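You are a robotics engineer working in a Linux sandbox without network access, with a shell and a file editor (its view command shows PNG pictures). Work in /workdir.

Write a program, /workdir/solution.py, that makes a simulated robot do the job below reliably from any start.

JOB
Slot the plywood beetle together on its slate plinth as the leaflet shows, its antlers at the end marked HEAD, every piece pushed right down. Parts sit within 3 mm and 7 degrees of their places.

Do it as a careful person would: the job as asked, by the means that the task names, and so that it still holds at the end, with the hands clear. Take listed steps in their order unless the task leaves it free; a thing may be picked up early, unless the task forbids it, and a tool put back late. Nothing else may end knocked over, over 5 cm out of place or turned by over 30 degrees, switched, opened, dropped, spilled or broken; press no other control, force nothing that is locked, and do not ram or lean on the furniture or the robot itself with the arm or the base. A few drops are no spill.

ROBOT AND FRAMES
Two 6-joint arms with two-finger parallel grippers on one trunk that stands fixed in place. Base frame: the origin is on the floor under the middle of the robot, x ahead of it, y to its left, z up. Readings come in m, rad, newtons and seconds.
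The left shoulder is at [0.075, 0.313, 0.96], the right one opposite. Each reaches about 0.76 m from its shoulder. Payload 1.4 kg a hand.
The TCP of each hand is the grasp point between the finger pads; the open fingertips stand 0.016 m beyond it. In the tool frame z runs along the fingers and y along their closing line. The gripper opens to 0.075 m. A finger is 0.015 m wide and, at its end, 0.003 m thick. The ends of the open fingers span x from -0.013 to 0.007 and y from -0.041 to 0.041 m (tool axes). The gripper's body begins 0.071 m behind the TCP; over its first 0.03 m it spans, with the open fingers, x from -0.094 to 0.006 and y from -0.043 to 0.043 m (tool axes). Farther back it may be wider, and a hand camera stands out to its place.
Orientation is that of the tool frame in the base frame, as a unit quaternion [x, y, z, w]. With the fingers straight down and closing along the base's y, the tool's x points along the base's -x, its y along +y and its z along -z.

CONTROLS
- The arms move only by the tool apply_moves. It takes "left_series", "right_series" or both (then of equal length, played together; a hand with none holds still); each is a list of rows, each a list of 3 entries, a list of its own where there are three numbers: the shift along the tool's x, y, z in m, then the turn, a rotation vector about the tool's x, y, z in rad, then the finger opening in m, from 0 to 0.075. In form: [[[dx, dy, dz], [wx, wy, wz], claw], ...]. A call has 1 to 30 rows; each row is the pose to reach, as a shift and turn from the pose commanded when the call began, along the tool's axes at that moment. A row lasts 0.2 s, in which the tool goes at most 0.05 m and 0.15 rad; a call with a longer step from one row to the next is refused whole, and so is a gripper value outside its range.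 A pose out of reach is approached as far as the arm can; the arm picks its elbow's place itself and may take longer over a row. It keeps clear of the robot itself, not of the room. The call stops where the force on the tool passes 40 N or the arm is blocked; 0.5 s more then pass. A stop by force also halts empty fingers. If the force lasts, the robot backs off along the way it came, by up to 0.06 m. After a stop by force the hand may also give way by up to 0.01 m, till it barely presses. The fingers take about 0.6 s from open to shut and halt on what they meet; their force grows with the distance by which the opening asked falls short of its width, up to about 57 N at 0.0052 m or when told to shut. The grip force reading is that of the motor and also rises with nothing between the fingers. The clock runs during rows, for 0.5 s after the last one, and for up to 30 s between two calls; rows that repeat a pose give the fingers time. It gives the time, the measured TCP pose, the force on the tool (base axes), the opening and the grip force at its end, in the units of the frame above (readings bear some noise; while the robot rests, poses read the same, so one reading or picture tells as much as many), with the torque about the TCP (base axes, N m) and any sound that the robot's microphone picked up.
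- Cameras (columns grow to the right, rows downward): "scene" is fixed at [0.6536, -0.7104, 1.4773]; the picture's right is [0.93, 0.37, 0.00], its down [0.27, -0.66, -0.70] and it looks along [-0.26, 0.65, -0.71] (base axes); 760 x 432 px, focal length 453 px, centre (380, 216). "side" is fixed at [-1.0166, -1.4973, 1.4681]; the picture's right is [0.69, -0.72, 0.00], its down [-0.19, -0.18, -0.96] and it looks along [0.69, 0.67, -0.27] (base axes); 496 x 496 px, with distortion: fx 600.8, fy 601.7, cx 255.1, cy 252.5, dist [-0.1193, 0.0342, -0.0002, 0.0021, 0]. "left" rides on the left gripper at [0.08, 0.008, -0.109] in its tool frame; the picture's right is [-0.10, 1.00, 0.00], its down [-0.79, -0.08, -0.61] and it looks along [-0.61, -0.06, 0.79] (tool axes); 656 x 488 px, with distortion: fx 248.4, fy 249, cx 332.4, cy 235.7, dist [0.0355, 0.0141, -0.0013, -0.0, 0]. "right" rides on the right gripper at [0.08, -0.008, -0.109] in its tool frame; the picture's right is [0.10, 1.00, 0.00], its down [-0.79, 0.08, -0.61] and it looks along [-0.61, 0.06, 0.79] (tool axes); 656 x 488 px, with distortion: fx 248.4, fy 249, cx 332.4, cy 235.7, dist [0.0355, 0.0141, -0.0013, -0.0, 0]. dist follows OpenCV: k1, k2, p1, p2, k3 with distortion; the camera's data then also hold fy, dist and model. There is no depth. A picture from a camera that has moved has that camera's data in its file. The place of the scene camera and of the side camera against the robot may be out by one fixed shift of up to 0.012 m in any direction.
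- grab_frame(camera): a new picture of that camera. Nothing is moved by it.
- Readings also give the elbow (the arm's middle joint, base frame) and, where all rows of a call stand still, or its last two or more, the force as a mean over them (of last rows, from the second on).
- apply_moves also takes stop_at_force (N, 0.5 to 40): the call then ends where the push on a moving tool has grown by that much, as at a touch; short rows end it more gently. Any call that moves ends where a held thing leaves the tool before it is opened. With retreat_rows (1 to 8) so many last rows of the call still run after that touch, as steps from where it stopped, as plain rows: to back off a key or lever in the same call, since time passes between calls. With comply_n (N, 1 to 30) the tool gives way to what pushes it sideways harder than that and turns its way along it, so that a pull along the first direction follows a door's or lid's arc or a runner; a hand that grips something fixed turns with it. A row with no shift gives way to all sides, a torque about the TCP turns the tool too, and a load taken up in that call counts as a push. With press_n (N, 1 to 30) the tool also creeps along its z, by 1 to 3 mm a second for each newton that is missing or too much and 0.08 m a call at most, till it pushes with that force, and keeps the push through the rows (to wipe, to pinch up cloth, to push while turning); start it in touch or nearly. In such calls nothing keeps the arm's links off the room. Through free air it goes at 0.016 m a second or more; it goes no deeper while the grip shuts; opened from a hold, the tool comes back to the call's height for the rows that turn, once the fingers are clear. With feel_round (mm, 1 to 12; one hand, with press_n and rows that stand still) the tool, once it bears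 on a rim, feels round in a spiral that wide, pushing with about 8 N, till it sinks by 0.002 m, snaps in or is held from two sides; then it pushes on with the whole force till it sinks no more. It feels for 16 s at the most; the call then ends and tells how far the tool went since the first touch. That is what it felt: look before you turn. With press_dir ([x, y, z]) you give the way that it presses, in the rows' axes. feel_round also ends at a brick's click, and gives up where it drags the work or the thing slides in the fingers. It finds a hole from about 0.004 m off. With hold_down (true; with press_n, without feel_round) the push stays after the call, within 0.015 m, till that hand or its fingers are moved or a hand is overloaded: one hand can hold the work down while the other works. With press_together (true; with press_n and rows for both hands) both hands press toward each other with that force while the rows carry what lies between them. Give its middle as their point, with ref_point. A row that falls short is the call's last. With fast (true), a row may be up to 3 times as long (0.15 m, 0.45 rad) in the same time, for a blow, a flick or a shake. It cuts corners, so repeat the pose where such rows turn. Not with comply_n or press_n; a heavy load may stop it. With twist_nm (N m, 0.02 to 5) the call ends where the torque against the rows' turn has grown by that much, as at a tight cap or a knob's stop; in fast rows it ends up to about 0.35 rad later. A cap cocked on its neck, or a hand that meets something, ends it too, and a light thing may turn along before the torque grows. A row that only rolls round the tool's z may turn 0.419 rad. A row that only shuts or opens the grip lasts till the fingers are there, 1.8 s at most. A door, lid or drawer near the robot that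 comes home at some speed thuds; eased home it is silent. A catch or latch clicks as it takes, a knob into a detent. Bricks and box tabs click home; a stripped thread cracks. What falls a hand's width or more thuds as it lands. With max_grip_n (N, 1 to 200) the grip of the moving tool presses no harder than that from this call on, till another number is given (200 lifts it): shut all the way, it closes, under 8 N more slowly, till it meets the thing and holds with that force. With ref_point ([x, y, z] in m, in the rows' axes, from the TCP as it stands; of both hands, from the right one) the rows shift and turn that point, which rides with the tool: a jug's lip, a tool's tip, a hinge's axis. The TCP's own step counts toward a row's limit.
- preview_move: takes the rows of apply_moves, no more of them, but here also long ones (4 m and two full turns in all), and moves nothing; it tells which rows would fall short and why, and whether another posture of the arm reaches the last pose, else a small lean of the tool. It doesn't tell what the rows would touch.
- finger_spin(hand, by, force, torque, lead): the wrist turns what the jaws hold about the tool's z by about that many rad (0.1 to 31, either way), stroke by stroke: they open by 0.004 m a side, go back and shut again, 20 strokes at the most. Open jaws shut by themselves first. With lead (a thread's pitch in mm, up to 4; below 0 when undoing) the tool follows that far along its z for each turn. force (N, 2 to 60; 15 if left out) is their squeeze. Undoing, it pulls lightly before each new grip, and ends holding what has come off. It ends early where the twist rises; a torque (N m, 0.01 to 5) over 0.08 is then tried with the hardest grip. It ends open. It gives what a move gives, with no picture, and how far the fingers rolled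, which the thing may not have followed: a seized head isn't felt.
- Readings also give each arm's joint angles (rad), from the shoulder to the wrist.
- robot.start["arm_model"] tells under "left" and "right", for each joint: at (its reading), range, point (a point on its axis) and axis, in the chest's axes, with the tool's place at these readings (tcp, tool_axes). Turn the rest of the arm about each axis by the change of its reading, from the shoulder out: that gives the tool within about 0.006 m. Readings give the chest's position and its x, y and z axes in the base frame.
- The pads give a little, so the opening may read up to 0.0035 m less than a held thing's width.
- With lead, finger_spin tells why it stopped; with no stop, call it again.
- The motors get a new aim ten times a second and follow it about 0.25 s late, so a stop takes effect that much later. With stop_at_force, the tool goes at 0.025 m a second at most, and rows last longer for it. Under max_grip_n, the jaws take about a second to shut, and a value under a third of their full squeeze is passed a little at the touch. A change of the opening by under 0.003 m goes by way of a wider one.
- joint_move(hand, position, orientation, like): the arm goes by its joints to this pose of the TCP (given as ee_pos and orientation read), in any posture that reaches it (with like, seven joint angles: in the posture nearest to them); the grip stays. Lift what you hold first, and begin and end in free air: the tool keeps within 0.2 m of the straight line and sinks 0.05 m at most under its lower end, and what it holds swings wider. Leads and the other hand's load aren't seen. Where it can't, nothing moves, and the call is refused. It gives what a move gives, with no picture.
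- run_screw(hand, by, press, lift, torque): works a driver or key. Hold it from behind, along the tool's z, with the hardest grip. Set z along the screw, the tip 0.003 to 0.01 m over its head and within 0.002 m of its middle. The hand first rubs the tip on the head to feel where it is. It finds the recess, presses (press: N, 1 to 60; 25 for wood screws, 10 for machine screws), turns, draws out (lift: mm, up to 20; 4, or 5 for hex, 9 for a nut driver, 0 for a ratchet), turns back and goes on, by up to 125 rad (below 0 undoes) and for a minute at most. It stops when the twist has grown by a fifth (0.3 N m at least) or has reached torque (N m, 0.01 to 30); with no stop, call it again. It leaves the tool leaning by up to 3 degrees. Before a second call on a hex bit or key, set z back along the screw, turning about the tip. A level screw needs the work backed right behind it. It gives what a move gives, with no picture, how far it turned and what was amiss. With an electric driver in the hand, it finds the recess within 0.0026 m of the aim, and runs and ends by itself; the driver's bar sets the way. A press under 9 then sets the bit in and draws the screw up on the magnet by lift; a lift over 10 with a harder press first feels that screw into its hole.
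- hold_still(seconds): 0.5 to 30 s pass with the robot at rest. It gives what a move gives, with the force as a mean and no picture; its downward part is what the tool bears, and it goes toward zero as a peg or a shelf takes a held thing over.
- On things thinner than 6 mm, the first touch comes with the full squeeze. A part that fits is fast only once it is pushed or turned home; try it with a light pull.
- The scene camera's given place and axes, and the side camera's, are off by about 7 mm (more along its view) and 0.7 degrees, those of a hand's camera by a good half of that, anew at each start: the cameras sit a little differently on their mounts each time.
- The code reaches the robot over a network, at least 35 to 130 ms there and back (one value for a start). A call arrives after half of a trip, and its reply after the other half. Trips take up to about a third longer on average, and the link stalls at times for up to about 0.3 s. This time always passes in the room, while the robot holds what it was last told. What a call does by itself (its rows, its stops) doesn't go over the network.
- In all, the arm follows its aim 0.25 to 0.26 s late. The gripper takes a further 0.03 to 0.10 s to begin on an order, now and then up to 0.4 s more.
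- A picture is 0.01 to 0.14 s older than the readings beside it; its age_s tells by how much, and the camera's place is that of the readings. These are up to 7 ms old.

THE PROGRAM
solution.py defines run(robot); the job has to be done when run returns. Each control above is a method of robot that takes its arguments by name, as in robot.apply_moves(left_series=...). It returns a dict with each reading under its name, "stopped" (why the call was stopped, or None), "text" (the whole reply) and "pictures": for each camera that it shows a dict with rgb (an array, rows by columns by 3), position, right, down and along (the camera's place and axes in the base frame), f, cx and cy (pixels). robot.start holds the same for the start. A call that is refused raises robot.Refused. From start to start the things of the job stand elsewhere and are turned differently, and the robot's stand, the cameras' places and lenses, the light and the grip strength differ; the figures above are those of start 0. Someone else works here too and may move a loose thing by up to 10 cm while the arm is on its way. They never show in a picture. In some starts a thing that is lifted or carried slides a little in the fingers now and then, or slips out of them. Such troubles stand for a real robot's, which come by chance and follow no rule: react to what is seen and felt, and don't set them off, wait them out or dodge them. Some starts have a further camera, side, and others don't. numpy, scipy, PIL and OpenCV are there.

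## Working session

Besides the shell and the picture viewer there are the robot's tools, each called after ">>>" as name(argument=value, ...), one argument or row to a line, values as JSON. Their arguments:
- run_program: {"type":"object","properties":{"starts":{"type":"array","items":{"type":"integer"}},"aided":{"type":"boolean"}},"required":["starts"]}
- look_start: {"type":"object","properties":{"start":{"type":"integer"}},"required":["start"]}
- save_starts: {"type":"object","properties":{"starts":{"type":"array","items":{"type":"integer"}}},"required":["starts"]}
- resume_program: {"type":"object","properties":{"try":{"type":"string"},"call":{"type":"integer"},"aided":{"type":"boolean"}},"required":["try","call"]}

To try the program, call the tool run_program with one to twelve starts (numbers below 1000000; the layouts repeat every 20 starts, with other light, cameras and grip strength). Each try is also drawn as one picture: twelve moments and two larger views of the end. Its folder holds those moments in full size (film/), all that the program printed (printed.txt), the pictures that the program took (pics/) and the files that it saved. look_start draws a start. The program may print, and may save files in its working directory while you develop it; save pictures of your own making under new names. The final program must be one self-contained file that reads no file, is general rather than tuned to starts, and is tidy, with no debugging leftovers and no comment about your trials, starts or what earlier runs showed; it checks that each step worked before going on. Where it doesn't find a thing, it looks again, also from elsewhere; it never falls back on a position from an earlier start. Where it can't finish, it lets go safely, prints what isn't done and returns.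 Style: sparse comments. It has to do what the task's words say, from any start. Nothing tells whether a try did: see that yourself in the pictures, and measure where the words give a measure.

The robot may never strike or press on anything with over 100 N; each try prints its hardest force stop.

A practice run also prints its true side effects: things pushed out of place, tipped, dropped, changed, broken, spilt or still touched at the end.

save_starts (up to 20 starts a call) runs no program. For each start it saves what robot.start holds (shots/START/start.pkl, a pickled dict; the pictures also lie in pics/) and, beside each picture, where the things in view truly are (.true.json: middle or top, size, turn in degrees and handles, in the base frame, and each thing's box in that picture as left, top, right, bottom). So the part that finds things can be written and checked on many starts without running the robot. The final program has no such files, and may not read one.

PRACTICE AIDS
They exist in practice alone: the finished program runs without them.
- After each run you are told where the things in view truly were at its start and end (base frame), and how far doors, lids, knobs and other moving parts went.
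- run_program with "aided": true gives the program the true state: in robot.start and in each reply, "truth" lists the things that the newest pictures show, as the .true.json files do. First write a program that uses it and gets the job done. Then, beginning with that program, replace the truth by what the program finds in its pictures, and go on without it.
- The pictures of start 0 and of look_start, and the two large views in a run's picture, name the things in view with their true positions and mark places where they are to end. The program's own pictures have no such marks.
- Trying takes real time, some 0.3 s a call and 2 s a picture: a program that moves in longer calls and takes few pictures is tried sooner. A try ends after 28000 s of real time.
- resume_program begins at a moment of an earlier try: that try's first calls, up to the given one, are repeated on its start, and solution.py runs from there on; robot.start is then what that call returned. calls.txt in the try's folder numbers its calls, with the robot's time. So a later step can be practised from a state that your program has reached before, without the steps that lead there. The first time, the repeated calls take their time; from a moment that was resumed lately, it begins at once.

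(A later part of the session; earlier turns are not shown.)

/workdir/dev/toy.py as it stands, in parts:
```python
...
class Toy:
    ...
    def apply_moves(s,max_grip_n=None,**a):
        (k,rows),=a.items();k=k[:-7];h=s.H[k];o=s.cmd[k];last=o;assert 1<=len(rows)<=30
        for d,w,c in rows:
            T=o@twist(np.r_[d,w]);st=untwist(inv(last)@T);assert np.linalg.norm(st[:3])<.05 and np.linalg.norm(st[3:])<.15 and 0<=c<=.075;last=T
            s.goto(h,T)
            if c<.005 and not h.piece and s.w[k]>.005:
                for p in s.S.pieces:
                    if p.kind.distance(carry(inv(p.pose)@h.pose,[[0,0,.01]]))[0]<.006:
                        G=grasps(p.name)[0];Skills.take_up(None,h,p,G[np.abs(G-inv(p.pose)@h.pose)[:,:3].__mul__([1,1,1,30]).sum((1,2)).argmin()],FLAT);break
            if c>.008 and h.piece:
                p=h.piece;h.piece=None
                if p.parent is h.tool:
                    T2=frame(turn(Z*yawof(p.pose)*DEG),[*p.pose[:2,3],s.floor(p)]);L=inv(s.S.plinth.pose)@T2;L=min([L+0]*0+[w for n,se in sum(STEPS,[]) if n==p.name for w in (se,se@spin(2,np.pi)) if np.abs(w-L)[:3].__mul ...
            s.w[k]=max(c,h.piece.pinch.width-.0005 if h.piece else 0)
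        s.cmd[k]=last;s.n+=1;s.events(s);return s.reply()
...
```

```bash
cd /workdir; cat src/l_rescue.py; cat dev/lib.py; cat dev/sm dev/lg
```

```text
FOUND = spread(3, 6)
STAND_OFF = 0.03
SHADES, SHARP, BASE, WEIGHT, SEEDS, ROUNDS = (0.45, 0.6, 0.8, 1.05), 0.03, 0.25, 3, 20000, 4
STAGES = ((6, 7, 600), (3.5, 5, 250), (2, 3, 100), (1, 2, 40))
Hold = namedtuple("Hold", "hand grasp pinch exit")


class Evidence:
    """What speaks for a lost piece in a picture: patches of its colour, and sharp edges that nothing known explains."""

    SIDES = 8

    def __init__(self, scene, hand, view, kind):
        self.view, self.kind, view.pose = view, kind, hand.camera.pose
        ids, self.near, colours, _ = view.render(scene.bodies(scene.things()))
        pixels = np.indices((view.w, view.h)).T
        self.rays = np.dstack([(pixels - view.c) / view.f, np.ones(ids.shape)]) @ view.pose[:3, :3].T
        ground = view.pose[:3, 3] + self.rays / self.near.clip(0.1)[..., None]
        lo, hi = scene.extent()
        valid = view.inside(pixels, 4) & ((ground > lo - 0.03) & (ground < hi + (0.01, 0.03, 0.12))).all(-1)
        valid = cv2.erode(valid.astype(np.uint8), np.ones((5, 5)), borderValue=0) > 0
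        tone = cv2.GaussianBlur(tone_of(255 * view.sample(pixels) ** (1 / GAMMA)), (0, 0), 0.6)
        gx, gy = np.gradient(tone, axis=(1, 0))
        tone -= np.median((tone - tone_of(colours[ids]))[valid], 0) if valid.any() else 0
        misfit = lambda colour: np.min([np.linalg.norm(tone - tone_of(colour * light), axis=-1) for light in SHADES], 0)
        self.colour = np.where(valid, (misfit(colours[ids]) - misfit(kind.solid.colour[0]) - 0.04).clip(-0.2, 0.2), 0)
        known = cv2.morphologyEx(ids.astype(np.uint16), cv2.MORPH_GRADIENT, np.ones((4, 4))) > 0
        size = (gx ** 2 + gy ** 2).sum(-1) + 1e-9
        sharp = (np.sqrt(size) - cv2.medianBlur(np.sqrt(size).astype(np.float32), 5) / 2).clip(0) ** 2
        self.edges = []
        for angle in np.arange(self.SIDES) * np.pi / self.SIDES:
            vote = (((gx * np.cos(angle) + gy * np.sin(angle)) ** 2).sum(-1) / size) ** 4 * sharp / (sharp + SHARP ** 2)
            self.edges.append(np.where(valid & ~known, vote, 0).astype(np.float32))
        self.base = BASE * np.where(known, 0.3, 1) * valid

    def blurred(self, reach):
        widen = lambda vote: cv2.blur(cv2.dilate(vote, np.ones((reach, reach))), (reach, reach))
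        return np.array([widen(vote) - self.base for vote in self.edges])

    def places(self, count, heights, rng):
        """Points behind the pixels that speak for the piece."""
        weight = cv2.GaussianBlur(np.max(self.edges, 0) + self.colour, (0, 0), 4).clip(0).ravel() ** 3 + 1e-9
        rays = self.rays.reshape(-1, 3)[rng.choice(len(weight), count, p=weight / weight.sum())]
        eye = self.view.pose[:3, 3]
        return eye + rays * ((heights - eye[2]) / rays[:, 2].clip(None, -0.05))[:, None]

    def pixels(self, local):
        """Rows and columns of points before the camera, and whether they are in sight."""
        view = self.view
        uv = view.project(local.clip((-9, -9, NEAR))).round().clip(0, (view.w - 1, view.h - 1)).astype(int)
        return uv[..., 1], uv[..., 0], self.near[uv[..., 1], uv[..., 0]] * (local[..., 2] - 0.003) < 1

    def score(self, poses, edges):
        """How well poses about the piece's middle fit its visible face and outlines."""
        kind, T = self.kind, inv(self.view.pose) @ poses
        sheet, normal, middle = np.swapaxes(T[:, :3, :3:2], 1, 2), T[:, None, :3, 1], T[:, None, :3, 3]
        toward = -middle / np.linalg.norm(middle, axis=2, keepdims=True)
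        facing = (normal * toward).sum(2)
        front = normal * np.sign(facing)[..., None] * HALF * MM
        v, u, seen = self.pixels((kind.face * MM - kind.middle[::2]) @ sheet + middle + front)
        total = (self.colour[v, u] * seen * np.abs(facing)).sum(1) * kind.pitch ** 2
        step = len(kind.edge) // 70 + 1
        rim, out = (kind.edge[::step] * MM - kind.middle[::2]) @ sheet + middle, kind.normals[::step] @ sheet
        along = (kind.normals[::step, ::-1] * (1, -1)) @ sheet
        along = along[..., :2] - rim[..., :2] * along[..., 2:] / rim[..., 2:].clip(NEAR)
        side = np.round(np.arctan2(along[..., 0], -along[..., 1]) * self.SIDES / np.pi).astype(int) % self.SIDES
        length = np.linalg.norm(along, axis=2).clip(0, 1) * kind.shares[::step] * step
        for points, shown in ((rim + front, 1), (rim - front, (3 * (out * toward).sum(2)).clip(0, 1))):
            v, u, seen = self.pixels(points)
            total += WEIGHT * (edges[side, v, u] * seen * shown * length).sum(1)
        return total


def distinct(poses, values, count, cell):
    """The best poses, no two of them alike."""
    order = np.argsort(-values)
    keys = np.c_[poses[order, :3, 3] / cell, poses[order, :3, 2] * 2.5, np.abs(poses[order, :3, 1]) * 2.5].round()
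    return order[np.sort(np.unique(keys, axis=0, return_index=True)[1])[:count]]


def traces(scene, views, piece, count=8):
    """The poses, however it may lie, in which a lost piece best explains the pictures of both hands."""
    rng, kind, n = scene.belief.rng, piece.kind, SEEDS
    proofs = [Evidence(scene, hand, view, kind) for hand, view in views.items()]
    floor, points = scene.bench.pose[2, 3], kind.rim[::len(kind.rim) // 40 + 1] - kind.middle
    clearance = lambda poses: poses[:, 2, 3] + (poses[:, 2, :3] @ points.T).min(1) - scene.ground(poses[:, :3, 3])
    tilts = rng.choice([0, 0, 10, 15, 20, 35, 55, 75, 90, 90], n) + 180 * rng.integers(2, size=n)
    rolls = np.where((tilts % 180 == 90) & (rng.random(n) < 0.7), 2 * tilts - 180, rng.uniform(0, 360, n))
    turns = Rotation.from_euler("ZXY", np.c_[rng.uniform(0, 360, n), tilts - 90, rolls], degrees=True)
    places = np.vstack([proof.places(n // 2, floor + rng.exponential(0.025, n // 2), rng) for proof in proofs])
    poses = frames(turns, places - turns.apply(points[rng.integers(len(points), size=n)]))
    poses[:, 2, 3] -= clearance(poses) * (rng.random(n) < 0.8)
    for size, reach, kept in STAGES:
        edges = [proof.blurred(reach) for proof in proofs]
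        score = lambda poses: sum(proof.score(poses, e) for proof, e in zip(proofs, edges))
        poses = poses[distinct(poses, score(poses), kept, 0.012)]
        for _ in range(ROUNDS):
            steps = rng.normal(size=(kept, 12, 6)) * size * spread(1, min(160 / kind.length, 3)) * (rng.random((kept, 12, 6)) < 0.5)
            steps = (steps * (np.arange(12) > 0)[:, None])[:len(poses)].reshape(-1, 6)
            poses = np.repeat(poses, 12, 0) @ frames(Rotation.from_rotvec(steps[:, 3:]), steps[:, :3])
            poses[:, 2, 3] -= clearance(poses).clip(None, 0)
            values = score(poses).reshape(-1, 12)
            poses = poses[values.argmax(1) + 12 * np.arange(len(values))]
    values = values.max(1)
    return [(values[i], poses[i] @ frame(p=-kind.middle)) for i in distinct(poses, values, count, 0.012)]


@cache
def rim_grasps(name):
    """Tool poses that pinch a lying piece by two opposite edges, in its frame, with their costs and widths."""
    kind, found = KINDS[name], {}
    across = kind.edge - kind.edge[:, None]
    widths = np.linalg.norm(across, axis=2) + 1e-6
    across /= widths[..., None]
    slant = np.arccos(np.minimum(-(across * kind.normals[:, None]).sum(2), (across * kind.normals).sum(2)).clip(-1, 1))
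    for i, j in sorted(np.argwhere((widths > 9) & (widths < 63) & (slant < 16 * DEG)), key=lambda pair: -slant[tuple(pair)]):
        middle, y = np.insert((kind.edge[i] + kind.edge[j]) / 2, 1, 0) * MM, np.insert(across[i, j], 1, 0)
        cost = (slant[i, j] / (10 * DEG)) ** 2 + (np.linalg.norm(middle - kind.middle) / 0.025) ** 2
        found[(*(middle / 0.004).round(), *(y * 6).round())] = middle, y, cost, widths[i, j] * MM
    rows = [(frame(np.array([np.cross(y, z), y, z]).T, middle + depth * z) @ spin(1, lean * DEG) @ frame(p=-TIP * Z),
             cost + (lean / 15) ** 2 + (0.008 - depth) * 250, width)
            for middle, y, cost, width in found.values() for z in (Y, -Y) for lean in (0, -20, 20) for depth in (0.004, 0.008)]
    return [np.array(column) for column in zip(*rows)]


def exit_from(room, points):
    """A shift from which these points can rise straight up; sideways where something overhangs them."""
    ways = [0.03 * Z] + [turn(Z * k * np.pi / 4) @ (reach, 0, 0.012) for reach in (0.025, 0.05) for k in range(8)]
    for way in ways:
        path = [way * k for k in (0.25, 0.5, 0.75)] + [way + z * Z for z in np.arange(0, 0.13, 0.008)]
        if all(room.from_pieces(points + step) > 0 for step in path):
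            return way
    return None


def stands(grasp):
    """Whether a piece can be stood on level ground out of this grasp."""
    return not edgewise(grasp) and carry(grasp, gripper_points(FLAT.narrow))[:, 2].min() > 0.008


def holds(scene, piece):
    """Ways to take hold of a piece however it lies, the best first."""
    room, kind = Obstacles(scene, [piece], 0, rails=True), piece.kind
    (flat, base), (poses, costs, widths) = grasps(piece.name, True), rim_grasps(piece.name)
    poses, costs = np.vstack([poses, flat]), np.r_[costs, base]
    tools, core = piece.pose @ poses, carry(piece.pose, np.insert(kind.edge - 2.5 * kind.normals, 1, 0, 1) * MM)
    slant = np.arccos(-tools[:, 2, 2].clip(-1, 1))
    costs = np.where(slant < 55 * DEG, costs + (slant / (25 * DEG)) ** 2 + 3 * (poses[:, 2, 2] > -0.7), np.inf)
    costs = np.concatenate([costs + np.maximum(strain(h, tools), strain(h, lifted(tools, 0.03))) for h in scene.hands])
    for play in (0.012, 0.006):
        for k in cheapest(costs, 3000):
            hand, i = scene.hands[k // len(poses)], k % len(poses)
            pinch = FLAT._replace(wide=FLAT.width + 2 * play) if i >= len(widths) else \
                Pinch(widths[i], widths[i] + play, widths[i] + play, spread((2, 1.5, 2), (4, 6, 4)), spread(2, 2))
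            wide, shut = (gripper_points(round(width, 3), 0) for width in (pinch.wide, pinch.width))
            if (kind.distance(carry(poses[i], wide)).min() > play / 5 and kind.distance(carry(poses[i], shut)).min() > -0.002
                    and all(room.clearance(carry(tools[i], wide - back * Z)) > play / 6 for back in (0.0045, 0.015, STAND_OFF))
                    and rise_clearance(hand, tools[i] @ frame(p=-STAND_OFF * Z), wide, room) > 0.002):
                way = exit_from(room, np.vstack([carry(tools[i], shut), core]))
                if way is not None:
                    yield Hold(hand, poses[i], pinch, way)


def take_overs(scene, hold, piece, seat):
    """Routes on which the other hand goes on with a held piece, one for each slant, the best first."""
    hand, room, (poses, base) = hold.hand.other, Obstacles(scene, [piece], 0), grasps(piece.name)
    giver = np.vstack([gripper_points(round(width, 3), 0) for width in (hold.pinch.width, hold.pinch.wide)])
    taker = np.vstack([gripper_points(width, 0)[::3] for width in (FLAT.width, FLAT.narrow, FLAT.wide)])
    giver = cKDTree(carry(hold.grasp, giver))
    gaps = np.array([giver.query(carry(pose, taker), distance_upper_bound=0.015)[0].min() for pose in poses])
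    base = np.where(edgewise(poses) | (gaps < 0.006), np.inf, base + ((0.015 - gaps).clip(0) / 0.003) ** 2)
    routes = [Route(base[i] + RELAY_COST, piece, hand, poses[i], 0, None) for i in varied(poses, base, lambda i: stands(poses[i]))]
    for extra, way in postures(piece, seat):
        costs = extra + base + seat_costs(hand, piece, scene.plinth.pose @ way, poses)
        routes += [Route(costs[i], piece, hand, poses[i], 0, way)
                   for i in varied(poses, costs, lambda i: can_seat(hand, piece, poses[i], scene.plinth.pose @ way, room))]
    return sorted(routes, key=lambda route: route.cost)


def meeting(scene, route, held):
    """A pose in the air at which one hand can offer a piece and the other one take it; None if there is none."""
    taker, giver, piece, n = route.hand, route.hand.other, route.piece, 12000
    rng, room = np.random.default_rng(2), Obstacles(scene, [piece])
    poses = frames(Rotation.from_quat(rng.normal(size=(n, 4))), rng.uniform((0.3, -0.1, 0.92), (0.45, 0.1, 1.0), (n, 3)))
    poses = poses @ frame(p=-piece.kind.middle)
    tools = [(hand, poses @ grasp @ frame(p=-back * Z)) for hand, grasp in ((giver, held), (taker, route.grasp))
             for back in (0, 3 * STAND_OFF)]
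    costs = sum(strain(hand, T) - 3 * T[:, :3, 2] @ (0.3, -0.7 * hand.outward, -0.6) for hand, T in tools)
    for k in cheapest(costs, 100):
        qs = [hand.tool.joints_for(T[k]) for hand, T in tools]
        points = np.vstack([carry(T[k], gripper_points(WIDE)) for _, T in tools] + [carry(poses[k], piece.kind.rim)])
        if (all(hand.in_bounds(q) for (hand, _), q in zip(tools, qs)) and giver.gap(qs[0], taker, qs[3]) > 0
                and points[:, 2].min() > room.top + 0.02 and room.clearance(points) > 0.02):
            return poses[k]
    return None


def passing(scene, hold, piece, seat):
    """The best route for the other hand, and where the piece is handed to it; None if it cannot be."""
    meetings = ((route, meeting(scene, route, hold.grasp)) for route in take_overs(scene, hold, piece, seat)[:12])
    return next(((route, pose) for route, pose in meetings if pose is not None), None)


def best_hold(scene, piece, seat):
    """A hold on a fallen piece out of which it can be stood down or handed over; None if there is none."""
    tried = []
    for hold in holds(scene, piece):
        if stands(hold.grasp):
            return hold
        if len(tried) < 12 and all(np.abs(hold.grasp - other)[:3].max() > 0.3 for other in tried):
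            if passing(scene, hold, piece, seat):
                return hold
            tried.append(hold.grasp)
    return None


class Rescue(Skills):
    """What it takes to get back a piece that is not where it was, or has fallen."""

    def seek(self, piece):
        """Look for a piece at its place, then round it, and after a new survey all over the bench."""
        scene, last = self.scene, carry(piece.pose, piece.kind.middle)
        for hand in self.hands if piece.place in ("rack", "loose") else ():
            self.park(hand.other)
            self.watch(hand, piece)
            if self.look(hand, piece).share(piece) > 0.33:
                return
        lo, hi = scene.extent()
        spots = [np.array([x, y, 0]) for x in (lo[0] + 0.06, hi[0] - 0.08) for y in np.linspace(lo[1] + 0.06, hi[1] - 0.06, 6)]
        spots = [last] + sorted(spots, key=lambda spot: np.linalg.norm((spot - last)[:2]))
        if any(self.close_in(piece, spot) for spot in spots[:4]):
            return
        for hand in self.hands:
            self.park(hand)
        scene.forget()
        self.survey()
        if not any(self.close_in(piece, spot) for spot in spots):
            raise Stuck(f"the {piece.name} is not to be found")

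    def lose(self, piece, pose):
        piece.place = "lost"
        piece.put(self.scene.bench, inv(self.scene.bench.pose) @ pose, FOUND)

    def close_in(self, piece, spot):
        """Turn both cameras on a spot, and then on what they show there; True once that is surely the piece."""
        self.lose(piece, self.scene.grounded(frame(turn(X * np.pi / 2), spot)) @ frame(p=-piece.kind.middle))
        for look in range(3):
            near, far = sorted(self.hands, key=lambda hand: -hand.outward * spot[1])
            self.park(far)
            for hand in (near, far):
                self.watch(hand, piece)
            score, share = self.trace(piece)
            before, spot = spot, carry(piece.pose, piece.kind.middle)
            if share > 0.42 and score > (14 if look else 50) and np.linalg.norm((spot - before)[:2]) < 0.04:
                piece.place = "loose" if piece.pose[2, 2] > np.cos(8 * DEG) else "fallen"
                note("found", self, piece)
                return True
            if share < 0.3 or score < 5 * look:
                break
        return False

    def trace(self, piece):
        """Put a lost piece where it best fits the pictures of both hands; returns the score and share of its edges."""
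        scene, belief, trials = self.scene, self.belief, []
        views = {hand: scene.picture(hand) for hand in self.hands}
        note("before trace", self, piece, views)
        for hand, view in views.items():
            self.fit(hand, view)
        kept, last = (belief.x.copy(), belief.P.copy()), piece.pose
        for value, pose in traces(scene, views, piece):
            for _ in range(2):
                belief.x, belief.P = kept[0].copy(), kept[1].copy()
                self.lose(piece, pose)
                matches = []
                for hand, view in views.items():
                    matches.append(scene.best_match(view, hand, [piece], [None], 5.0))
                    belief.accept(matches[-1])
                pose = piece.pose
            share = sum(m.share(piece) * m.count(piece) for m in matches) / max(sum(m.count(piece) for m in matches), 60)
            trials.append((sum(m.score for m in matches), share, pose, value))
        note("trace", *["%.0f %.2f %.0f %s %.0f|" % (t[0], t[1], t[3], carry(t[2], piece.kind.middle) / MM, np.arccos(abs(t[2][2, 1])) / DEG) for t in sorted(trials, key=lambda t: -t[0])[:3]])
        score, share, pose, _ = max(trials, key=lambda trial: trial[0], default=(0, 0, last, 0))
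        belief.x, belief.P = kept
        self.lose(piece, pose)
        return score, share

    def retrieve(self, piece, hold, seat):
        """Pick up a fallen piece and get a grasp of it that is of use; returns the route to go on with, if so."""
        hand, grasp = hold.hand, lambda: piece.pose @ hold.grasp
        note("hold", hand.side, "%.0f %.0f" % (hold.pinch.width / MM, hold.pinch.wide / MM), untwist(hold.grasp) / MM, hold.exit / MM)
        above = -STAND_OFF * grasp()[:3, 2]
        self.travel(hand, shifted(grasp(), above), opening=hold.pinch.wide)
        if not self.close_on(hand, piece, hold.pinch, grasp, above):
            return None
        self.take_up(hand, piece, hold.grasp, hold.pinch)
        taken = hand.pose
        hand.line(shifted(taken, hold.exit), 0.005)
        hand.swing(raised(hand, hand.pose, self.load_points(hand), Obstacles(self.scene).top + 0.02))
        piece.loosen(2 * hold.pinch.slide)
        if not missing(self.look(hand), piece):
            held = inv(piece.pose) @ hand.pose
            route = Route(0, piece, hand, held, 0, None) if stands(held) else self.hand_over(hold._replace(grasp=held), seat)
            if route:
                return route
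        self.travel(hand, shifted(taken, hold.exit))
        hand.line(lifted(taken, 0.002), 0.005)
        self.drop(hand)
        hand.line(shifted(taken, above), 0.008)
        return None

    def drop(self, hand):
        """Open the fingers; where their piece then lies has to be seen anew."""
        piece, hand.piece = hand.piece, None
        self.lose(piece, piece.pose)
        hand.grip(piece.pinch.narrow, 4)

    def hand_over(self, hold, seat):
        """Let the other hand take a held piece by its faces; returns its route, if it does."""
        giver, taker, piece = hold.hand, hold.hand.other, hold.hand.piece
        self.park(taker)
        route, pose = passing(self.scene, hold, piece, seat) or (None, None)
        if route is None:
            return None
        note("hand over", "%.1f" % route.cost, route.seat is not None, untwist(route.grasp) / MM, untwist(pose) / MM)
        self.travel(giver, pose @ hold.grasp)
        self.look(giver)
        grasp = lambda: piece.pose @ route.grasp
        above = -STAND_OFF * grasp()[:3, 2]
        taker.swing(*self.stops(taker, shifted(grasp(), 3 * above))[0], opening=FLAT.wide)
        self.look(taker)
        taker.line(shifted(grasp(), 1.2 * above), 0.01, rest=1)
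        leaving = giver
        if self.close_on(taker, piece, FLAT, grasp, above):
            giver.piece = None
            self.take_up(taker, piece, route.grasp, FLAT)
            giver.grip(hold.pinch.wide, 4)
        else:
            leaving, route = taker, None
        leaving.line(leaving.pose @ frame(p=-3 * STAND_OFF * Z), 0.008)
        self.park(leaving)
        return route
import glob as _g,os,sys,pickle,json,time
os.environ.setdefault('OMP_NUM_THREADS','1');os.environ.setdefault('OPENBLAS_NUM_THREADS','1')
for _f in sorted(_g.glob('/workdir/src/[a-z]_*.py')): exec(compile(open(_f).read(),_f,'exec'))
from vw import g,sheet,lab
np.set_printoptions(precision=2,suppress=True,linewidth=200)
class Fake:
    def __init__(s,st): s.start=pickle.load(open(f'/workdir/shots/{st}/start.pkl','rb'))
def truth(st): return json.load(open(f'/workdir/shots/{st}/pics/000_scene.true.json'))['things']
def overlay(v,bodies,wanted,z=2,crop=None,p=.7):
    u,vv=np.meshgrid(np.arange(v.w*z)/z,np.arange(v.h*z)/z)
    U=np.stack([u,vv],-1)
    if crop: U=U[int(crop[1]*z):int(crop[3]*z),int(crop[0]*z):int(crop[2]*z)]
    im=np.ascontiguousarray(g((255*v.sample(U)**(1/GAMMA)).clip(0,255)[:,:,::-1],p))
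    if wanted:
        uv=v.edge_points(bodies,wanted,3)[2]
        if crop: uv=uv-crop[:2]
        for a in uv: cv2.circle(im,tuple(np.round(a*z*16).astype(int)),8,(0,255,0),-1,cv2.LINE_AA,4)
    return im
def yawof(T): return np.arctan2(T[1,0],T[0,0])/DEG
LAY={0:(0,0),1:(0,-50),2:(-50,0),3:(-150,0),4:(-200,0),5:(-50,-50),6:(-150,50),7:(-50,50),8:(-50,-50),9:(-50,50),10:(-50,50),11:(-100,0),12:(0,50),13:(-100,50),14:(-150,0),15:(-100,0),16:(-50,-50),17:(-50,-50),18:(-100,0),19:(0,0)}
PL={0:(.522,.025,-163),1:(.534,-.021,101),2:(.474,.017,-83),3:(.405,.01,-100),4:(.319,.029,70),5:(.495,-.029,-113),6:(.377,.069,-87),7:(.469,.128,171),8:(.491,-.039,-80),9:(.49,.071,-114),10:(.47,.051,31),11:(.419,.044,26),12:(.548,.075,-99),13:(.468,.078,-91),14:(.392,.005,-93),15:(.426,.015,-88),16:(.478,-.094,-178),17:(.467,.003,-177),18:(.39,.008,-93),19:(.522,.07,-165)}
def ideal(st):
    S=Scene(Fake(st));ox,oy=LAY[st]
    S.racks[0].put(S.bench,frame(p=[.545+ox*MM,-.279+oy*MM,0]),ANYWHERE*0);S.racks[1].put(S.bench,frame(p=[.545+ox*MM,.3025+oy*MM,0]),ANYWHERE*0)
    S.plinth.put(S.bench,frame(turn(Z*PL[st][2]*DEG),[*PL[st][:2],0]),ANYWHERE*0)
    for s in S.slabs: s.found=True
    return S
COUNT=[0];LOGF=[None];T0=time.time()
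class Counted:
    def __init__(s,r,n=0): s.r,s.n,s.start,s.last=r,n,r.start,None
    def __getattr__(s,k):
        f=getattr(s.r,k)
        if k=='Refused': return f
        def call(**a):
            s.n+=1;s.last=r=f(**a)
            t=' '.join(l[:110] for l in r['text'].split('\n') if l.strip() and not l.strip().startswith(('clock','left_','right_','chest','stops so far','truth')) and 'joints allow' not in l)
            if k!='grab_frame' and (t or r.get('stopped')): note('!!',k,s.n,t[:200] or r.get('stopped'))
            return r
        return call
REG={}
for _n,_k in KINDS.items(): REG['k'+_n]=_k;REG['s'+_n]=_k.solid
class _P(pickle.Pickler):
    def persistent_id(s,o):
        if isinstance(o,(Counted,Fake)): return 'robot'
        if isinstance(o,(Kind,Solid)): return next((n for n,v in REG.items() if v is o),None)
def dump(o,path): _P(open(path,'wb')).dump(o)
def load(path,robot=None):
    u=pickle.Unpickler(open(path,'rb'));u.persistent_load=lambda n:robot if n=='robot' else REG[n];return u.load()
def show(K,h,v,tag='',z=1.5,crop=None):
    S=K.scene;v.pose=h.camera.pose;th=S.things()
    if crop is None:
        f=h.other.piece or h.piece
        c=np.array([330,160]) if f is None or f is h.piece else v.project(carry(inv(v.pose),f.pose[:3,3])).clip((200,150),(456,338))
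        crop=(int(c[0])-200,int(c[1])-150,int(c[0])+200,int(c[1])+150)
    return lab(overlay(v,S.bodies(th),th,z=z,crop=crop),tag)
def note(*w):
    if LOGF[0] is None: LOGF[0]=open('log.txt','w')
    if w[0]=='before look':
        COUNT[0]+=1;_,K,h,v=w;tag=sys._getframe(2).f_code.co_name;dump((K,h,{k:x for k,x in v.picture.items()},tag),'k%03d.pkl'%COUNT[0]);return
    if w[0]=='before trace':
        COUNT[0]+=1;_,K,p,vs=w;dump((K,p,{h:dict(v.picture) for h,v in vs.items()},getattr(getattr(K.hands[0].robot,'last',None),'get',lambda k:None)('truth')),'t%03d.pkl'%COUNT[0]);w=('TRACE',COUNT[0],p.name)
    if w[0]=='found':
        _,K,p=w;n=K.hands[0].robot.n;dump((K,n),'f%03d.pkl'%n);w=('FOUND',p.name,p.place,'call',n,carry(p.pose,p.kind.middle)/MM,'tilt %.0f up %.2f'%(np.arccos(abs(p.pose[2,1]))/DEG,p.pose[2,2]))
    if w[0]=='checkpoint':
        K=w[1];k=len(K.scene.seated());n=K.hands[0].robot.n;dump((K,n),'c%02d.pkl'%k);w=('#####',k,'call',n,'cpu %.0f'%time.process_time())
    if w[0]=='look':
        _,K,h,v,m=w;tag=sys._getframe(2).f_code.co_name;th=K.scene.things();held=h.piece or h.other.piece
        low=['%s %.2f/%d'%(b.name,m.share(b),m.count(b)) for b in th if m.count(b)>40 and m.share(b)<.35]
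        w=('LOOK',COUNT[0],h.side[0],tag,'%.2f/%d'%(m.share(*th),m.count(*th)))+(('held %.2f/%d'%(m.share(held),m.count(held)),held.off/MM) if held else ())+tuple(low)
        tr=h.robot.last.get('truth') if getattr(h.robot,'last',None) else None
        if tr and held:
            c=carry(held.pose,[held.kind.outline[:,0].mean()*0,0,held.kind.height*MM/2]);d=min((np.array(t['centre'])-c for t in tr),key=np.linalg.norm);w+=('true',d/MM)
    with np.printoptions(precision=1): print('%4d'%(time.time()-T0),*w,file=LOGF[0],flush=True)
def relook(run,i,**k):
    K,h,pic,tag=load(f'/workdir/runs/{run}/k{i:03d}.pkl');v=View(pic);m=K.fit(h,v);return K,h,v,m,tag
#!/bin/bash
for d in /workdir/runs/$1*; do echo "== $(basename $d) $(tail -n1 $d/log.txt | cut -c1-5)s $(grep '#####' $d/log.txt | tail -n1 | cut -c11-)"
awk 'function out(){if(n)printf "%s p%d w%d%s | ",n,p,w,x} /=====/{out(); s=$0; sub(/.*===== /,"",s); split(s,a," "); n=a[1]; if(s~/False/)n=n"(relay)"; if(match(s,/lean -?[1-9][0-9]*/))n=n"/"substr(s,RSTART+5,RLENGTH-5); p=0;w=0;x=""} / peck /{p++} /wiggled/{w++} /refit/{x=x" R"} END{out();print ""}' $d/log.txt; grep -E '!!|END|not seated' $d/log.txt | grep -v 'arm was blocked' | cut -c1-150 | head -4; done
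#!/bin/bash
grep -v 'None [a-z]* joints allow' /workdir/runs/$1*/log.txt | cut -c1-${2:-170}
```

```bash
cd /workdir; sed -i 's/Skills.take_up(None,h,p,G\[np.abs(G-inv(p.pose)@h.pose)\[:,:3\].__mul__(\[1,1,1,30\]).sum((1,2)).argmin()\],FLAT);break/G=G[np.abs(G-inv(p.pose)@h.pose)[:,:3].__mul__([1,1,1,30]).sum((1,2)).argmin()];Skills.take_up(None,h,p,G,pinch_of(p,G));break/' dev/toy.py; grep -n pinch_of dev/toy.py | cut -c1-100; cd dev; (time python toy.py 12) 2>&1 | tail -5; cat ../src/i_plan.py
```

```text
39:                        G=grasps(p.name)[0];G=G[np.abs(G-inv(p.pose)@h.pose)[:,:3].__mul__([1,1,1
The beetle is built, with every piece right down.

real	1m35.361s
user	1m34.862s
sys	0m0.672s
TIP, LIFT, HOVER, PLAY = 0.016, 0.016, 0.01, 7 * DEG
RELAY_COST, AWKWARD = 10, 2
LEANS = np.array([0, 3, -3, 6, -6, 9, -9]) * DEG
# How far above its seat a piece first meets what carries it.
ENTRY = {"leg arch": 0.0103, "name plate": 0.0103, "spine": 0.02, "wing case": 0.032, "large rib": 0.042,
         "middle rib": 0.033, "neck shield": 0.03, "tail rib": 0.024, "head piece": 0.024, "antlers": 0.022}


# A way to hold a piece: its width between the pads, the openings to come and to leave with,
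# how well the pads fix it, and how it may slide.
Pinch = namedtuple("Pinch", "width wide narrow fixed slide")
FLAT = Pinch(0.006, 0.03, 0.018, spread((1.5, 0.15, 1.5), (0.25, 1.2, 0.25)), spread((1.5, 0, 2.5), (0, 1.5, 0)))
# Holds by the edges leave the hand free to lean, as the far grooves need: the width, the room to
# open, and the middle of the fingertips with their slant in the sheet's plane.
EDGEWISE = {"spine": (21.4, 2.2, [(14, 49.5, 0)]), "large rib": (47.4, 2.6, [(0, 36.5, 0)]),
            "antlers": (15.6, 9, [(28.6, 45, 26.6), (-28.6, 45, -26.6)])}


def edgewise(grasp):
    return np.abs(grasp[..., 1, 1]) < 0.5


def pinch_of(piece, grasp):
    if not edgewise(grasp):
        return FLAT
    width, room = np.array(EDGEWISE[piece.name][:2]) * MM
    return Pinch(width, width + room, width + room, spread((1, 1.5, 1.5), (2, 1, 1.2)), spread((0.3, 1.5, 2.5), (1.5, 0.3, 0.3)))


def lattice(xs, ys, zs, step):
    axes = [np.linspace(a, b, int((b - a) / step) + 2) for a, b in (xs, ys, zs)]
    points = np.stack(np.meshgrid(*axes), -1).reshape(-1, 3)
    return points[((points == points.min(0)) | (points == points.max(0))).any(1)]


def finger_points():
    points = []
    for z in np.r_[16:-20:-4, -20:-71:-7]:
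        t, a, b = (np.interp(-z, -FINGER[:, 0], FINGER[:, k]) for k in (1, 2, 3))
        points += [(x, y, z) for x in np.linspace(min(b, -8), max(a, 7), int((a - b) / 6) + 3) for y in (0, t)]
    return np.array(points) * MM


FINGER_POINTS = finger_points()


@cache
def gripper_points(opening, pad=5):
    finger = FINGER_POINTS + opening / 2 * Y
    body = [lattice((-94, 7 + pad), (-43 - pad, 43 + pad), (-110, -71 + pad / 2), 12),
            lattice((-80, -8), (-36, 36), (-200, -110), 24), lattice((30, 104), (-30, 30), (-145, -92), 16)]
    return np.vstack([finger, finger * (1, -1, 1), np.vstack(body) * MM])


class Obstacles:
    """The things on the bench as obstacles."""

    def __init__(self, scene, without=(), pad=5, rails=False):
        self.floor, self.pad = scene.bench.pose[2, 3], pad
        self.top, self.plates = self.floor + 0.03, []
        for piece in scene.pieces:
            if piece.at not in [p.at for p in without] and piece.place not in ("held", "lost"):
                self.add(piece.kind, piece.pose)
        self.boards = [(inv(s.pose), np.array(s.size) * MM / 2, (s.top + RAIL * (s in scene.racks and not rails)) * MM)
                       for s in scene.slabs]
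        for rack, (_, grooves) in zip(scene.racks, RACKS) if rails else ():
            self.boards += [(frame(p=(-x * MM, -y * MM, 0)) @ inv(rack.pose), np.array([RAILS, length]) * MM / 2,
                             (BOARD_TOP + RAIL) * MM) for _, x, y, length in grooves]
        self.back = max(s.pose[0, 3] + s.size[0] * MM / 2 for s in scene.racks) + 0.02

    def add(self, kind, pose):
        self.plates = self.plates + [(kind, inv(pose), carry(pose, [0, 0, 0.03]))]
        self.top = max(self.top, carry(pose, kind.rim)[:, 2].max())

    def including(self, kind, pose):
        room = copy(self)
        room.add(kind, pose)
        return room

    def clearance(self, points):
        height = points[:, 2] - self.floor
        gap = min(height.min(), 0.03, ((self.back + 0.5 * height - points[:, 0]) * 0.89).min())
        gap = min(gap, np.maximum(points[:, 0] - STAND_FRONT, points[:, 2] - STAND_TOP).min())
        points = points[points[:, 2] < self.top + 0.03]
        if not len(points):
            return gap
        for T, half, top in self.boards:
            local = carry(T, points)
            gap = min(gap, np.maximum((np.abs(local[:, :2]) - half).max(1), local[:, 2] - top).min())
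        return min(gap, self.from_pieces(points))

    def from_pieces(self, points):
        lo, hi, gap = points.min(0), points.max(0), 0.03
        for kind, T, middle in self.plates:
            if np.linalg.norm(middle - middle.clip(lo, hi)) < kind.length * MM / 2 + 0.05:
                gap = min(gap, kind.distance(carry(T, points)).min())
        return gap


@cache
def grasps(name, all_round=False):
    """Tool poses that pinch a standing piece from above, or any piece from all round, in its frame, and their costs."""
    kind, poses, costs = KINDS[name], [], []
    for tilt in (np.arange(-180, 180, 12) if all_round else np.arange(-60, 61, 6)) * DEG:
        inward, across = np.array([np.sin(tilt), -np.cos(tilt)]), np.array([np.cos(tilt), np.sin(tilt)])
        for offset in np.arange(-130, 131, 4 if kind.length < 200 else 7):
            ray = offset * across + np.arange(-150, 130)[:, None] * inward
            inside = kind.outside(*ray.T) < 0
            for depth in (11, 14, 19, 24) if inside.any() else ():
                tip = ray[inside.argmax()] + depth * inward
                pad = tip + np.outer([-5, 0, 5] * 3, across) - np.outer(np.repeat([1, 5, 8], 3), inward)
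                if (kind.outside(*pad.T) > -0.5).any():
                    continue
                for side in (-1, 1):
                    y, z = side * Y, np.insert(inward, 1, 0)
                    poses.append(frame(np.array([np.cross(y, z), y, z]).T, np.insert(tip, 1, 0) * MM - TIP * z))
                    costs.append((tilt / (25 * DEG)) ** 2 * (not all_round) + (pad[4, 0] / 30) ** 2 + (24 - depth) / 8)
    for x, z, tilt in EDGEWISE[name][2] if name in EDGEWISE and not all_round else ():
        for side in (-1, 1):
            for lean in np.arange(-12, 46, 3) * DEG:
                tips = frame(p=np.array([x, 0, z]) * MM) @ spin(1, np.pi - tilt * DEG) @ spin(2, side * np.pi / 2)
                poses.append(tips @ frame(p=-0.006 * Z) @ spin(1, -lean) @ frame(p=(0.002, 0, 0.006 - TIP)))
                costs.append(7 + (lean / (25 * DEG)) ** 2)
    return np.array(poses), np.array(costs)


def strain(hand, poses, least=0.005):
    """What it costs to hold these poses: infinite beyond the arm's limits, small well inside them."""
    q = hand.tool.joints_for(poses)
    slack, spare = hand.chain.slack(q), hand.chain.spare(q)
    cost = ((least + 0.015 - spare).clip(0) / 0.007) ** 2 + ((0.3 - slack).clip(0) / 0.2) ** 2
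    return np.where((spare > least) & (slack > 0.07), cost, np.inf)


def tipping(lean):
    return np.clip(lean, -PLAY, PLAY)


def leaned(poses, lean):
    """Grasps of a piece that tips over within its play in the groove; the hand leans on by the rest."""
    play = tipping(lean)
    tipped = frame(p=0.004 * Z) @ spin(0, play) @ frame(p=-0.004 * Z) @ poses
    out = spin(0, lean - play) @ tipped
    pads = (0, 0, TIP / 2, 1)
    out[..., 3] += tipped @ pads - out @ pads
    return out


def raised(hand, pose, points, height):
    """Joints for the same pose lifted clear of the bench, drawn in where the arm is too short for that."""
    pose = lifted(pose, max(height - carry(pose, points)[:, 2].min(), 0))
    inward = (hand.chain.root - pose[:3, 3]) * (1, 1, 0)
    q = hand.tool.joints_for(np.array([shifted(pose, inward * k) for k in np.arange(0, 0.5, 0.005)]))
    return q[np.argmax(hand.chain.spare(q) > 0.013)].clip(*(hand.chain.limits + (0.08, -0.08)).T)


def rise_clearance(hand, pose, points, room):
    path = np.linspace(hand.tool.joints_for(pose), raised(hand, pose, points, room.top + 0.02), 6)[:-1]
    return min(room.clearance(carry(T, points)) for T in hand.tool.pose_for(path))


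def way_out(hand, tool, kind, pose, opening, room):
    """Where the open fingers go, within the sheet's plane, to be free of it; None if there is no way."""
    points, grasp, best = gripper_points(opening, room.pad), inv(pose) @ tool, (np.inf, None)
    fingers = carry(grasp, points[:2 * len(FINGER_POINTS)])[:, ::2] / MM
    for angle in [np.arctan2(*-grasp[::2, 2])] if edgewise(grasp) else np.array([0, 25, -25, 50, -50]) * DEG:
        way = np.array([np.sin(angle), np.cos(angle)])
        travel = next((s for s in range(16, 90, 4) if kind.outside(*(fingers + s * way).T).min() > 9), None)
        if travel is None:
            continue
        path = np.array([shifted(tool, pose[:3, ::2][:, :2] @ way * travel * MM * k) for k in (0.33, 0.66, 1)])
        cost = strain(hand, path).max() + travel / 20 + abs(angle)
        if cost < best[0] and min(room.clearance(carry(T, points)) for T in path) > 0.002:
            if rise_clearance(hand, path[-1], points, room.including(kind, pose)) > 0.002:
                best = cost, path[-1]
    return best[1]


def takes(hand, piece):
    """The grasps of a standing piece, each with its cost and the lean of the hand that brings it within reach."""
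    (poses, base), costs = grasps(piece.name), []
    for lean in LEANS:
        tool = piece.pose @ leaned(poses, lean)
        cost = np.maximum(strain(hand, tool), strain(hand, lifted(tool, LIFT))) + (lean / (4.5 * DEG)) ** 2
        costs.append(np.where(edgewise(poses) & (lean != 0), np.inf, cost))
    return poses, base + np.min(costs, 0), LEANS[np.argmin(costs, 0)]


def seat_costs(hand, piece, seat, poses):
    tool = seat @ poses
    return np.maximum(strain(hand, tool, 0.008), strain(hand, lifted(tool, ENTRY[piece.name] + HOVER), 0.008))


def can_pick(hand, piece, grasp, lean, room):
    tool, pinch = piece.pose @ leaned(grasp, lean), pinch_of(piece, grasp)
    load = np.vstack([gripper_points(pinch.width, room.pad), carry(inv(grasp), piece.kind.rim)])
    return (room.clearance(carry(tool, gripper_points(pinch.wide, room.pad))) > 0.003
            and rise_clearance(hand, lifted(tool, LIFT), load, room) > 0.001
            and way_out(hand, tool, piece.kind, piece.pose, pinch.wide, room) is not None)


def can_seat(hand, piece, grasp, seat, room):
    tool, entry, pinch = seat @ grasp, lifted(seat @ grasp, ENTRY[piece.name] + HOVER), pinch_of(piece, grasp)
    closed = gripper_points(pinch.width, room.pad)
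    return (room.clearance(carry(tool, gripper_points(pinch.narrow, room.pad))) > 0.002
            and room.clearance(carry((tool + entry) / 2, closed)) > 0.003
            and rise_clearance(hand, entry, np.vstack([closed, carry(inv(grasp), piece.kind.rim)]), room) > 0.001
            and way_out(hand, tool, piece.kind, seat, pinch.narrow, room) is not None)


def postures(piece, seat):
    """The ways a piece may go into a seat, with their costs; the name plate may lean within its play."""
    leans = (0, -3, 3) if piece.name == "name plate" else (0,)
    return [(abs(lean), seat @ spin(2, flip * np.pi) @ spin(0, lean * DEG))
            for flip in range(1 + piece.kind.symmetric) for lean in leans]


Route = namedtuple("Route", "cost piece hand grasp lean seat")


def direct_route(scene, piece, seat):
    """The cheapest way for one hand to take a standing piece and set it into its seat."""
    routes = []
    for hand in scene.hands:
        poses, picking, leans = takes(hand, piece)
        for extra, way in postures(piece, seat):
            costs = extra + picking + seat_costs(hand, piece, scene.plinth.pose @ way, poses)
            routes += [Route(costs[i], piece, hand, poses[i], leans[i], way) for i in np.flatnonzero(np.isfinite(costs))]
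    found = []
    for extra, pad in ((0, 5), (6, 0)):
        room = Obstacles(scene, [piece], pad)
        for route in sorted(routes, key=lambda r: r.cost)[:4000]:
            if found and route.cost + extra > found[0].cost:
                break
            if (can_seat(route.hand, piece, route.grasp, scene.plinth.pose @ route.seat, room)
                    and can_pick(route.hand, piece, route.grasp, route.lean, room)):
                found = [route._replace(cost=route.cost + extra)]
    return found[0] if found else None


def awkward(scene):
    """Whether some seat is within easy reach of neither hand."""
    for name, seat in SEATS:
        piece = next(p for p in scene.pieces if p.name == name)
        poses, costs = grasps(name)
        best = min((costs + seat_costs(hand, piece, scene.plinth.pose @ way, poses)).min()
                   for hand in scene.hands for _, way in postures(piece, seat))
        if best > AWKWARD:
            return True
    return False


def level(scene, points):
    """Whether these points are surely over the bench, and clear of rails and holes."""
    lo, hi = scene.extent()
    even = ((points > lo - (0.025, 0, 0)) & (points < hi))[..., :2].all(-1)
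    rails = [[(x, y, RAILS, length) for _, x, y, length in grooves] for _, grooves in RACKS]
    for slab, uneven in zip(scene.slabs, rails + [HOLES]):
        local = carry(inv(slab.pose), points)[..., :2] / MM
        for x, y, *size in uneven:
            even &= (np.abs(local - (x, y)) > np.array(size) / 2).any(-1)
    return even


def free_spots(scene, piece, room):
    """Upright poses with level ground all round the piece's foot: on the bench, between rails or on the plinth."""
    right, left = sorted(rack.pose[1, 3] for rack in scene.racks)
    front = min(rack.pose[0, 3] - rack.size[0] * MM / 2 for rack in scene.racks)
    spots = [frame(turn(Z * yaw), (x, y, room.floor)) for x in np.arange(front - 0.01, front + 0.16, 0.01)
             for y in np.arange(right + 0.1, left - 0.1, 0.02) for yaw in np.arange(12) * np.pi / 12]
    for rack, (_, grooves) in zip(scene.racks, RACKS):
        lanes = {(a[1] + b[1]) / 2 for a, b in zip(grooves, grooves[1:]) if a[2] == b[2]}
        spots += [rack.pose @ frame(turn(Z * np.pi / 2), (x * MM, y, 0)) for x in sorted(lanes) for y in np.arange(-0.1, 0.1, 0.01)]
    spots += [scene.plinth.pose @ frame(p=(x, y, 0)) for x in np.arange(-0.1, 0.1, 0.008) for y in (-0.071, 0.071)]
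    half = np.abs(piece.kind.outline[piece.kind.outline[:, 1] < 12, 0]).max() + 8
    foot = lattice((-half, half), (-13, 13), (0, 0), 6) * MM
    spots = np.array(spots)
    feet = np.array([carry(spot, foot) for spot in spots])
    spots = scene.grounded(spots)[level(scene, feet).all(1) & (np.ptp(scene.ground(feet), axis=1) < 0.001)]
    around = piece.kind.rim[::3] * (1, 4, 1)
    spots = np.array([spot for spot in spots if room.from_pieces(carry(spot, around)) > 0.01]).reshape(-1, 4, 4)
    return np.concatenate([spots, spots @ spin(2, np.pi)])


def cheapest(costs, count=None):
    return np.argsort(costs)[:np.isfinite(costs).sum()][:count]


def varied(poses, costs, test):
    """For each slant of the hand, the cheapest grasp that passes a test."""
    slants = defaultdict(list)
    for i in cheapest(costs):
        slants[tuple(poses[i, :3, 1:3].round(3).flat)].append(i)
    return [i for group in slants.values() for i in islice(filter(test, group[:30]), 1)]


def relay_route(scene, piece, seat):
    """A route to a spot on level ground from which the piece can be taken anew and set into its seat."""
    room, (poses, base) = Obstacles(scene, [piece], 0), grasps(piece.name)
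    spots, first, second = free_spots(scene, piece, room), [], []
    for hand in scene.hands:
        if hand.piece is piece:
            first = [Route(0, piece, hand, inv(piece.pose) @ hand.pose, 0, None)]
        elif piece.place != "held":
            _, costs, leans = takes(hand, piece)
            first += [Route(costs[i], piece, hand, poses[i], leans[i], None)
                      for i in varied(poses, costs, lambda i: can_pick(hand, piece, poses[i], leans[i], room))]
        for extra, way in postures(piece, seat):
            costs = extra + base + seat_costs(hand, piece, scene.plinth.pose @ way, poses)
            second += [Route(costs[i], piece, hand, poses[i], 0, way)
                       for i in varied(poses, costs, lambda i: can_seat(hand, piece, poses[i], scene.plinth.pose @ way, room))]
    if not (first and second and len(spots)):
        return None
    a, b = (np.array([r.cost + seat_costs(r.hand, piece, spots, r.grasp) for r in routes]).T for routes in (first, second))
    total, there = a.min(1) + b.min(1) + 60 * (scene.racks[0].pose[0, 3] - 0.08 - spots[:, 0, 3]).clip(0), copy(piece)
    for k in cheapest(total, 150):
        there.pose = spots[k]
        if any(can_pick(second[i].hand, there, second[i].grasp, 0, room) for i in cheapest(b[k], 3)):
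            for i in cheapest(a[k], 3):
                if can_seat(first[i].hand, piece, first[i].grasp, spots[k], room):
                    return first[i]._replace(cost=total[k] + RELAY_COST, seat=spots[k])
    return None


def resting_spot(scene, hand):
    """Any spot where a hand can stand the piece that it holds."""
    piece, room = hand.piece, Obstacles(scene, pad=0)
    spots, grasp = free_spots(scene, piece, room), inv(piece.pose) @ hand.pose
    costs = seat_costs(hand, piece, spots, grasp) + np.linalg.norm(spots[:, :3, 3] - piece.pose[:3, 3], axis=1)
    return next((spots[k] for k in cheapest(costs) if can_seat(hand, piece, grasp, spots[k], room)), None)


def lookouts(hand, other, room, kind, pose, drop):
    """Joint angles from which a hand sees a piece face on, now and once it has sunk by drop; the best first."""
    rng = np.random.default_rng(1)
    q = rng.uniform((-1.3, -2.4, 0.3, 0.5, -0.7, -1.8), (1.3, -0.2, 2.4, 1.7, 0.7, 1.8), (40000, 6))
    q[:, 3] -= q[:, 1] + q[:, 2]
    q = np.vstack([hand.q, q[hand.chain.slack(q) > 0.15]])
    cameras = hand.tool.pose_for(q) @ inv(hand.pose) @ hand.camera.pose
    reach = 0.4 * kind.length * MM
    rays = carry(pose, [(-reach, 0, 0), (reach, 0, 0), (0, 0, 0.03), (0, 0, -drop)]) - cameras[:, None, :3, 3]
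    local = rays @ cameras[:, :3, :3]
    u, v = np.abs(local[..., 0]) / local[..., 2], local[..., 1] / local[..., 2]
    free = (local[..., 2] > 0.1) & (u < 1.0) & (v > -0.75) & ((v < -0.12) | ((u > 0.5) & (v < 0.15)))
    ray = rays.mean(1)
    distance = np.linalg.norm(ray, axis=1)
    facing, dip = np.abs(ray @ pose[:3, 1]) / distance, -ray[:, 2] / distance
    fit = np.flatnonzero(free.all(1) & (facing > 0.3) & (dip > 0.2) & hand.in_bounds(q))
    cost = (distance / 0.2) ** 2 / facing + 4 * (dip - 0.5) ** 2
    cost[0] *= 0.7
    rim = carry(pose, kind.rim[np.linspace(0, len(kind.rim) // 2, 20).astype(int)]) - drop * Z
    cost = cost[fit] / (0.03 + in_sight(cameras[fit, :3, 3], rim, room, other, drop).mean(1))
    cost += 0.3 * np.abs(q[fit] - hand.q).max(1)
    return q[fit[np.argsort(cost)]], np.sort(cost)


def in_sight(eyes, points, room, hand, drop):
    """Which points each eye sees past the pieces and past an arm that has sunk by drop."""
    rays = points - eyes[:, None]
    seen = np.ones(rays.shape[:2], bool)
    for kind, T, _ in room.plates:
        a, d = carry(T, eyes)[:, None], rays @ T[:3, :3].T
        t = -a[..., 1] / (d[..., 1] + 1e-9)
        hit = (a + t.clip(0, 1)[..., None] * d) / MM
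        seen &= (t < 0) | (t > 0.98) | (kind.outside(hit[..., 0], hit[..., 2]) > 0)
    for middle, radius in zip(*(np.delete(a, 9, 0) for a in hand.balls(hand.q))):
        to = (middle - drop * Z - eyes)[:, None]
        t = ((to * rays).sum(-1) / (rays ** 2).sum(-1)).clip(0, 1)
        seen &= np.linalg.norm(to - t[..., None] * rays, axis=-1) > 0.8 * radius
    return seen
```

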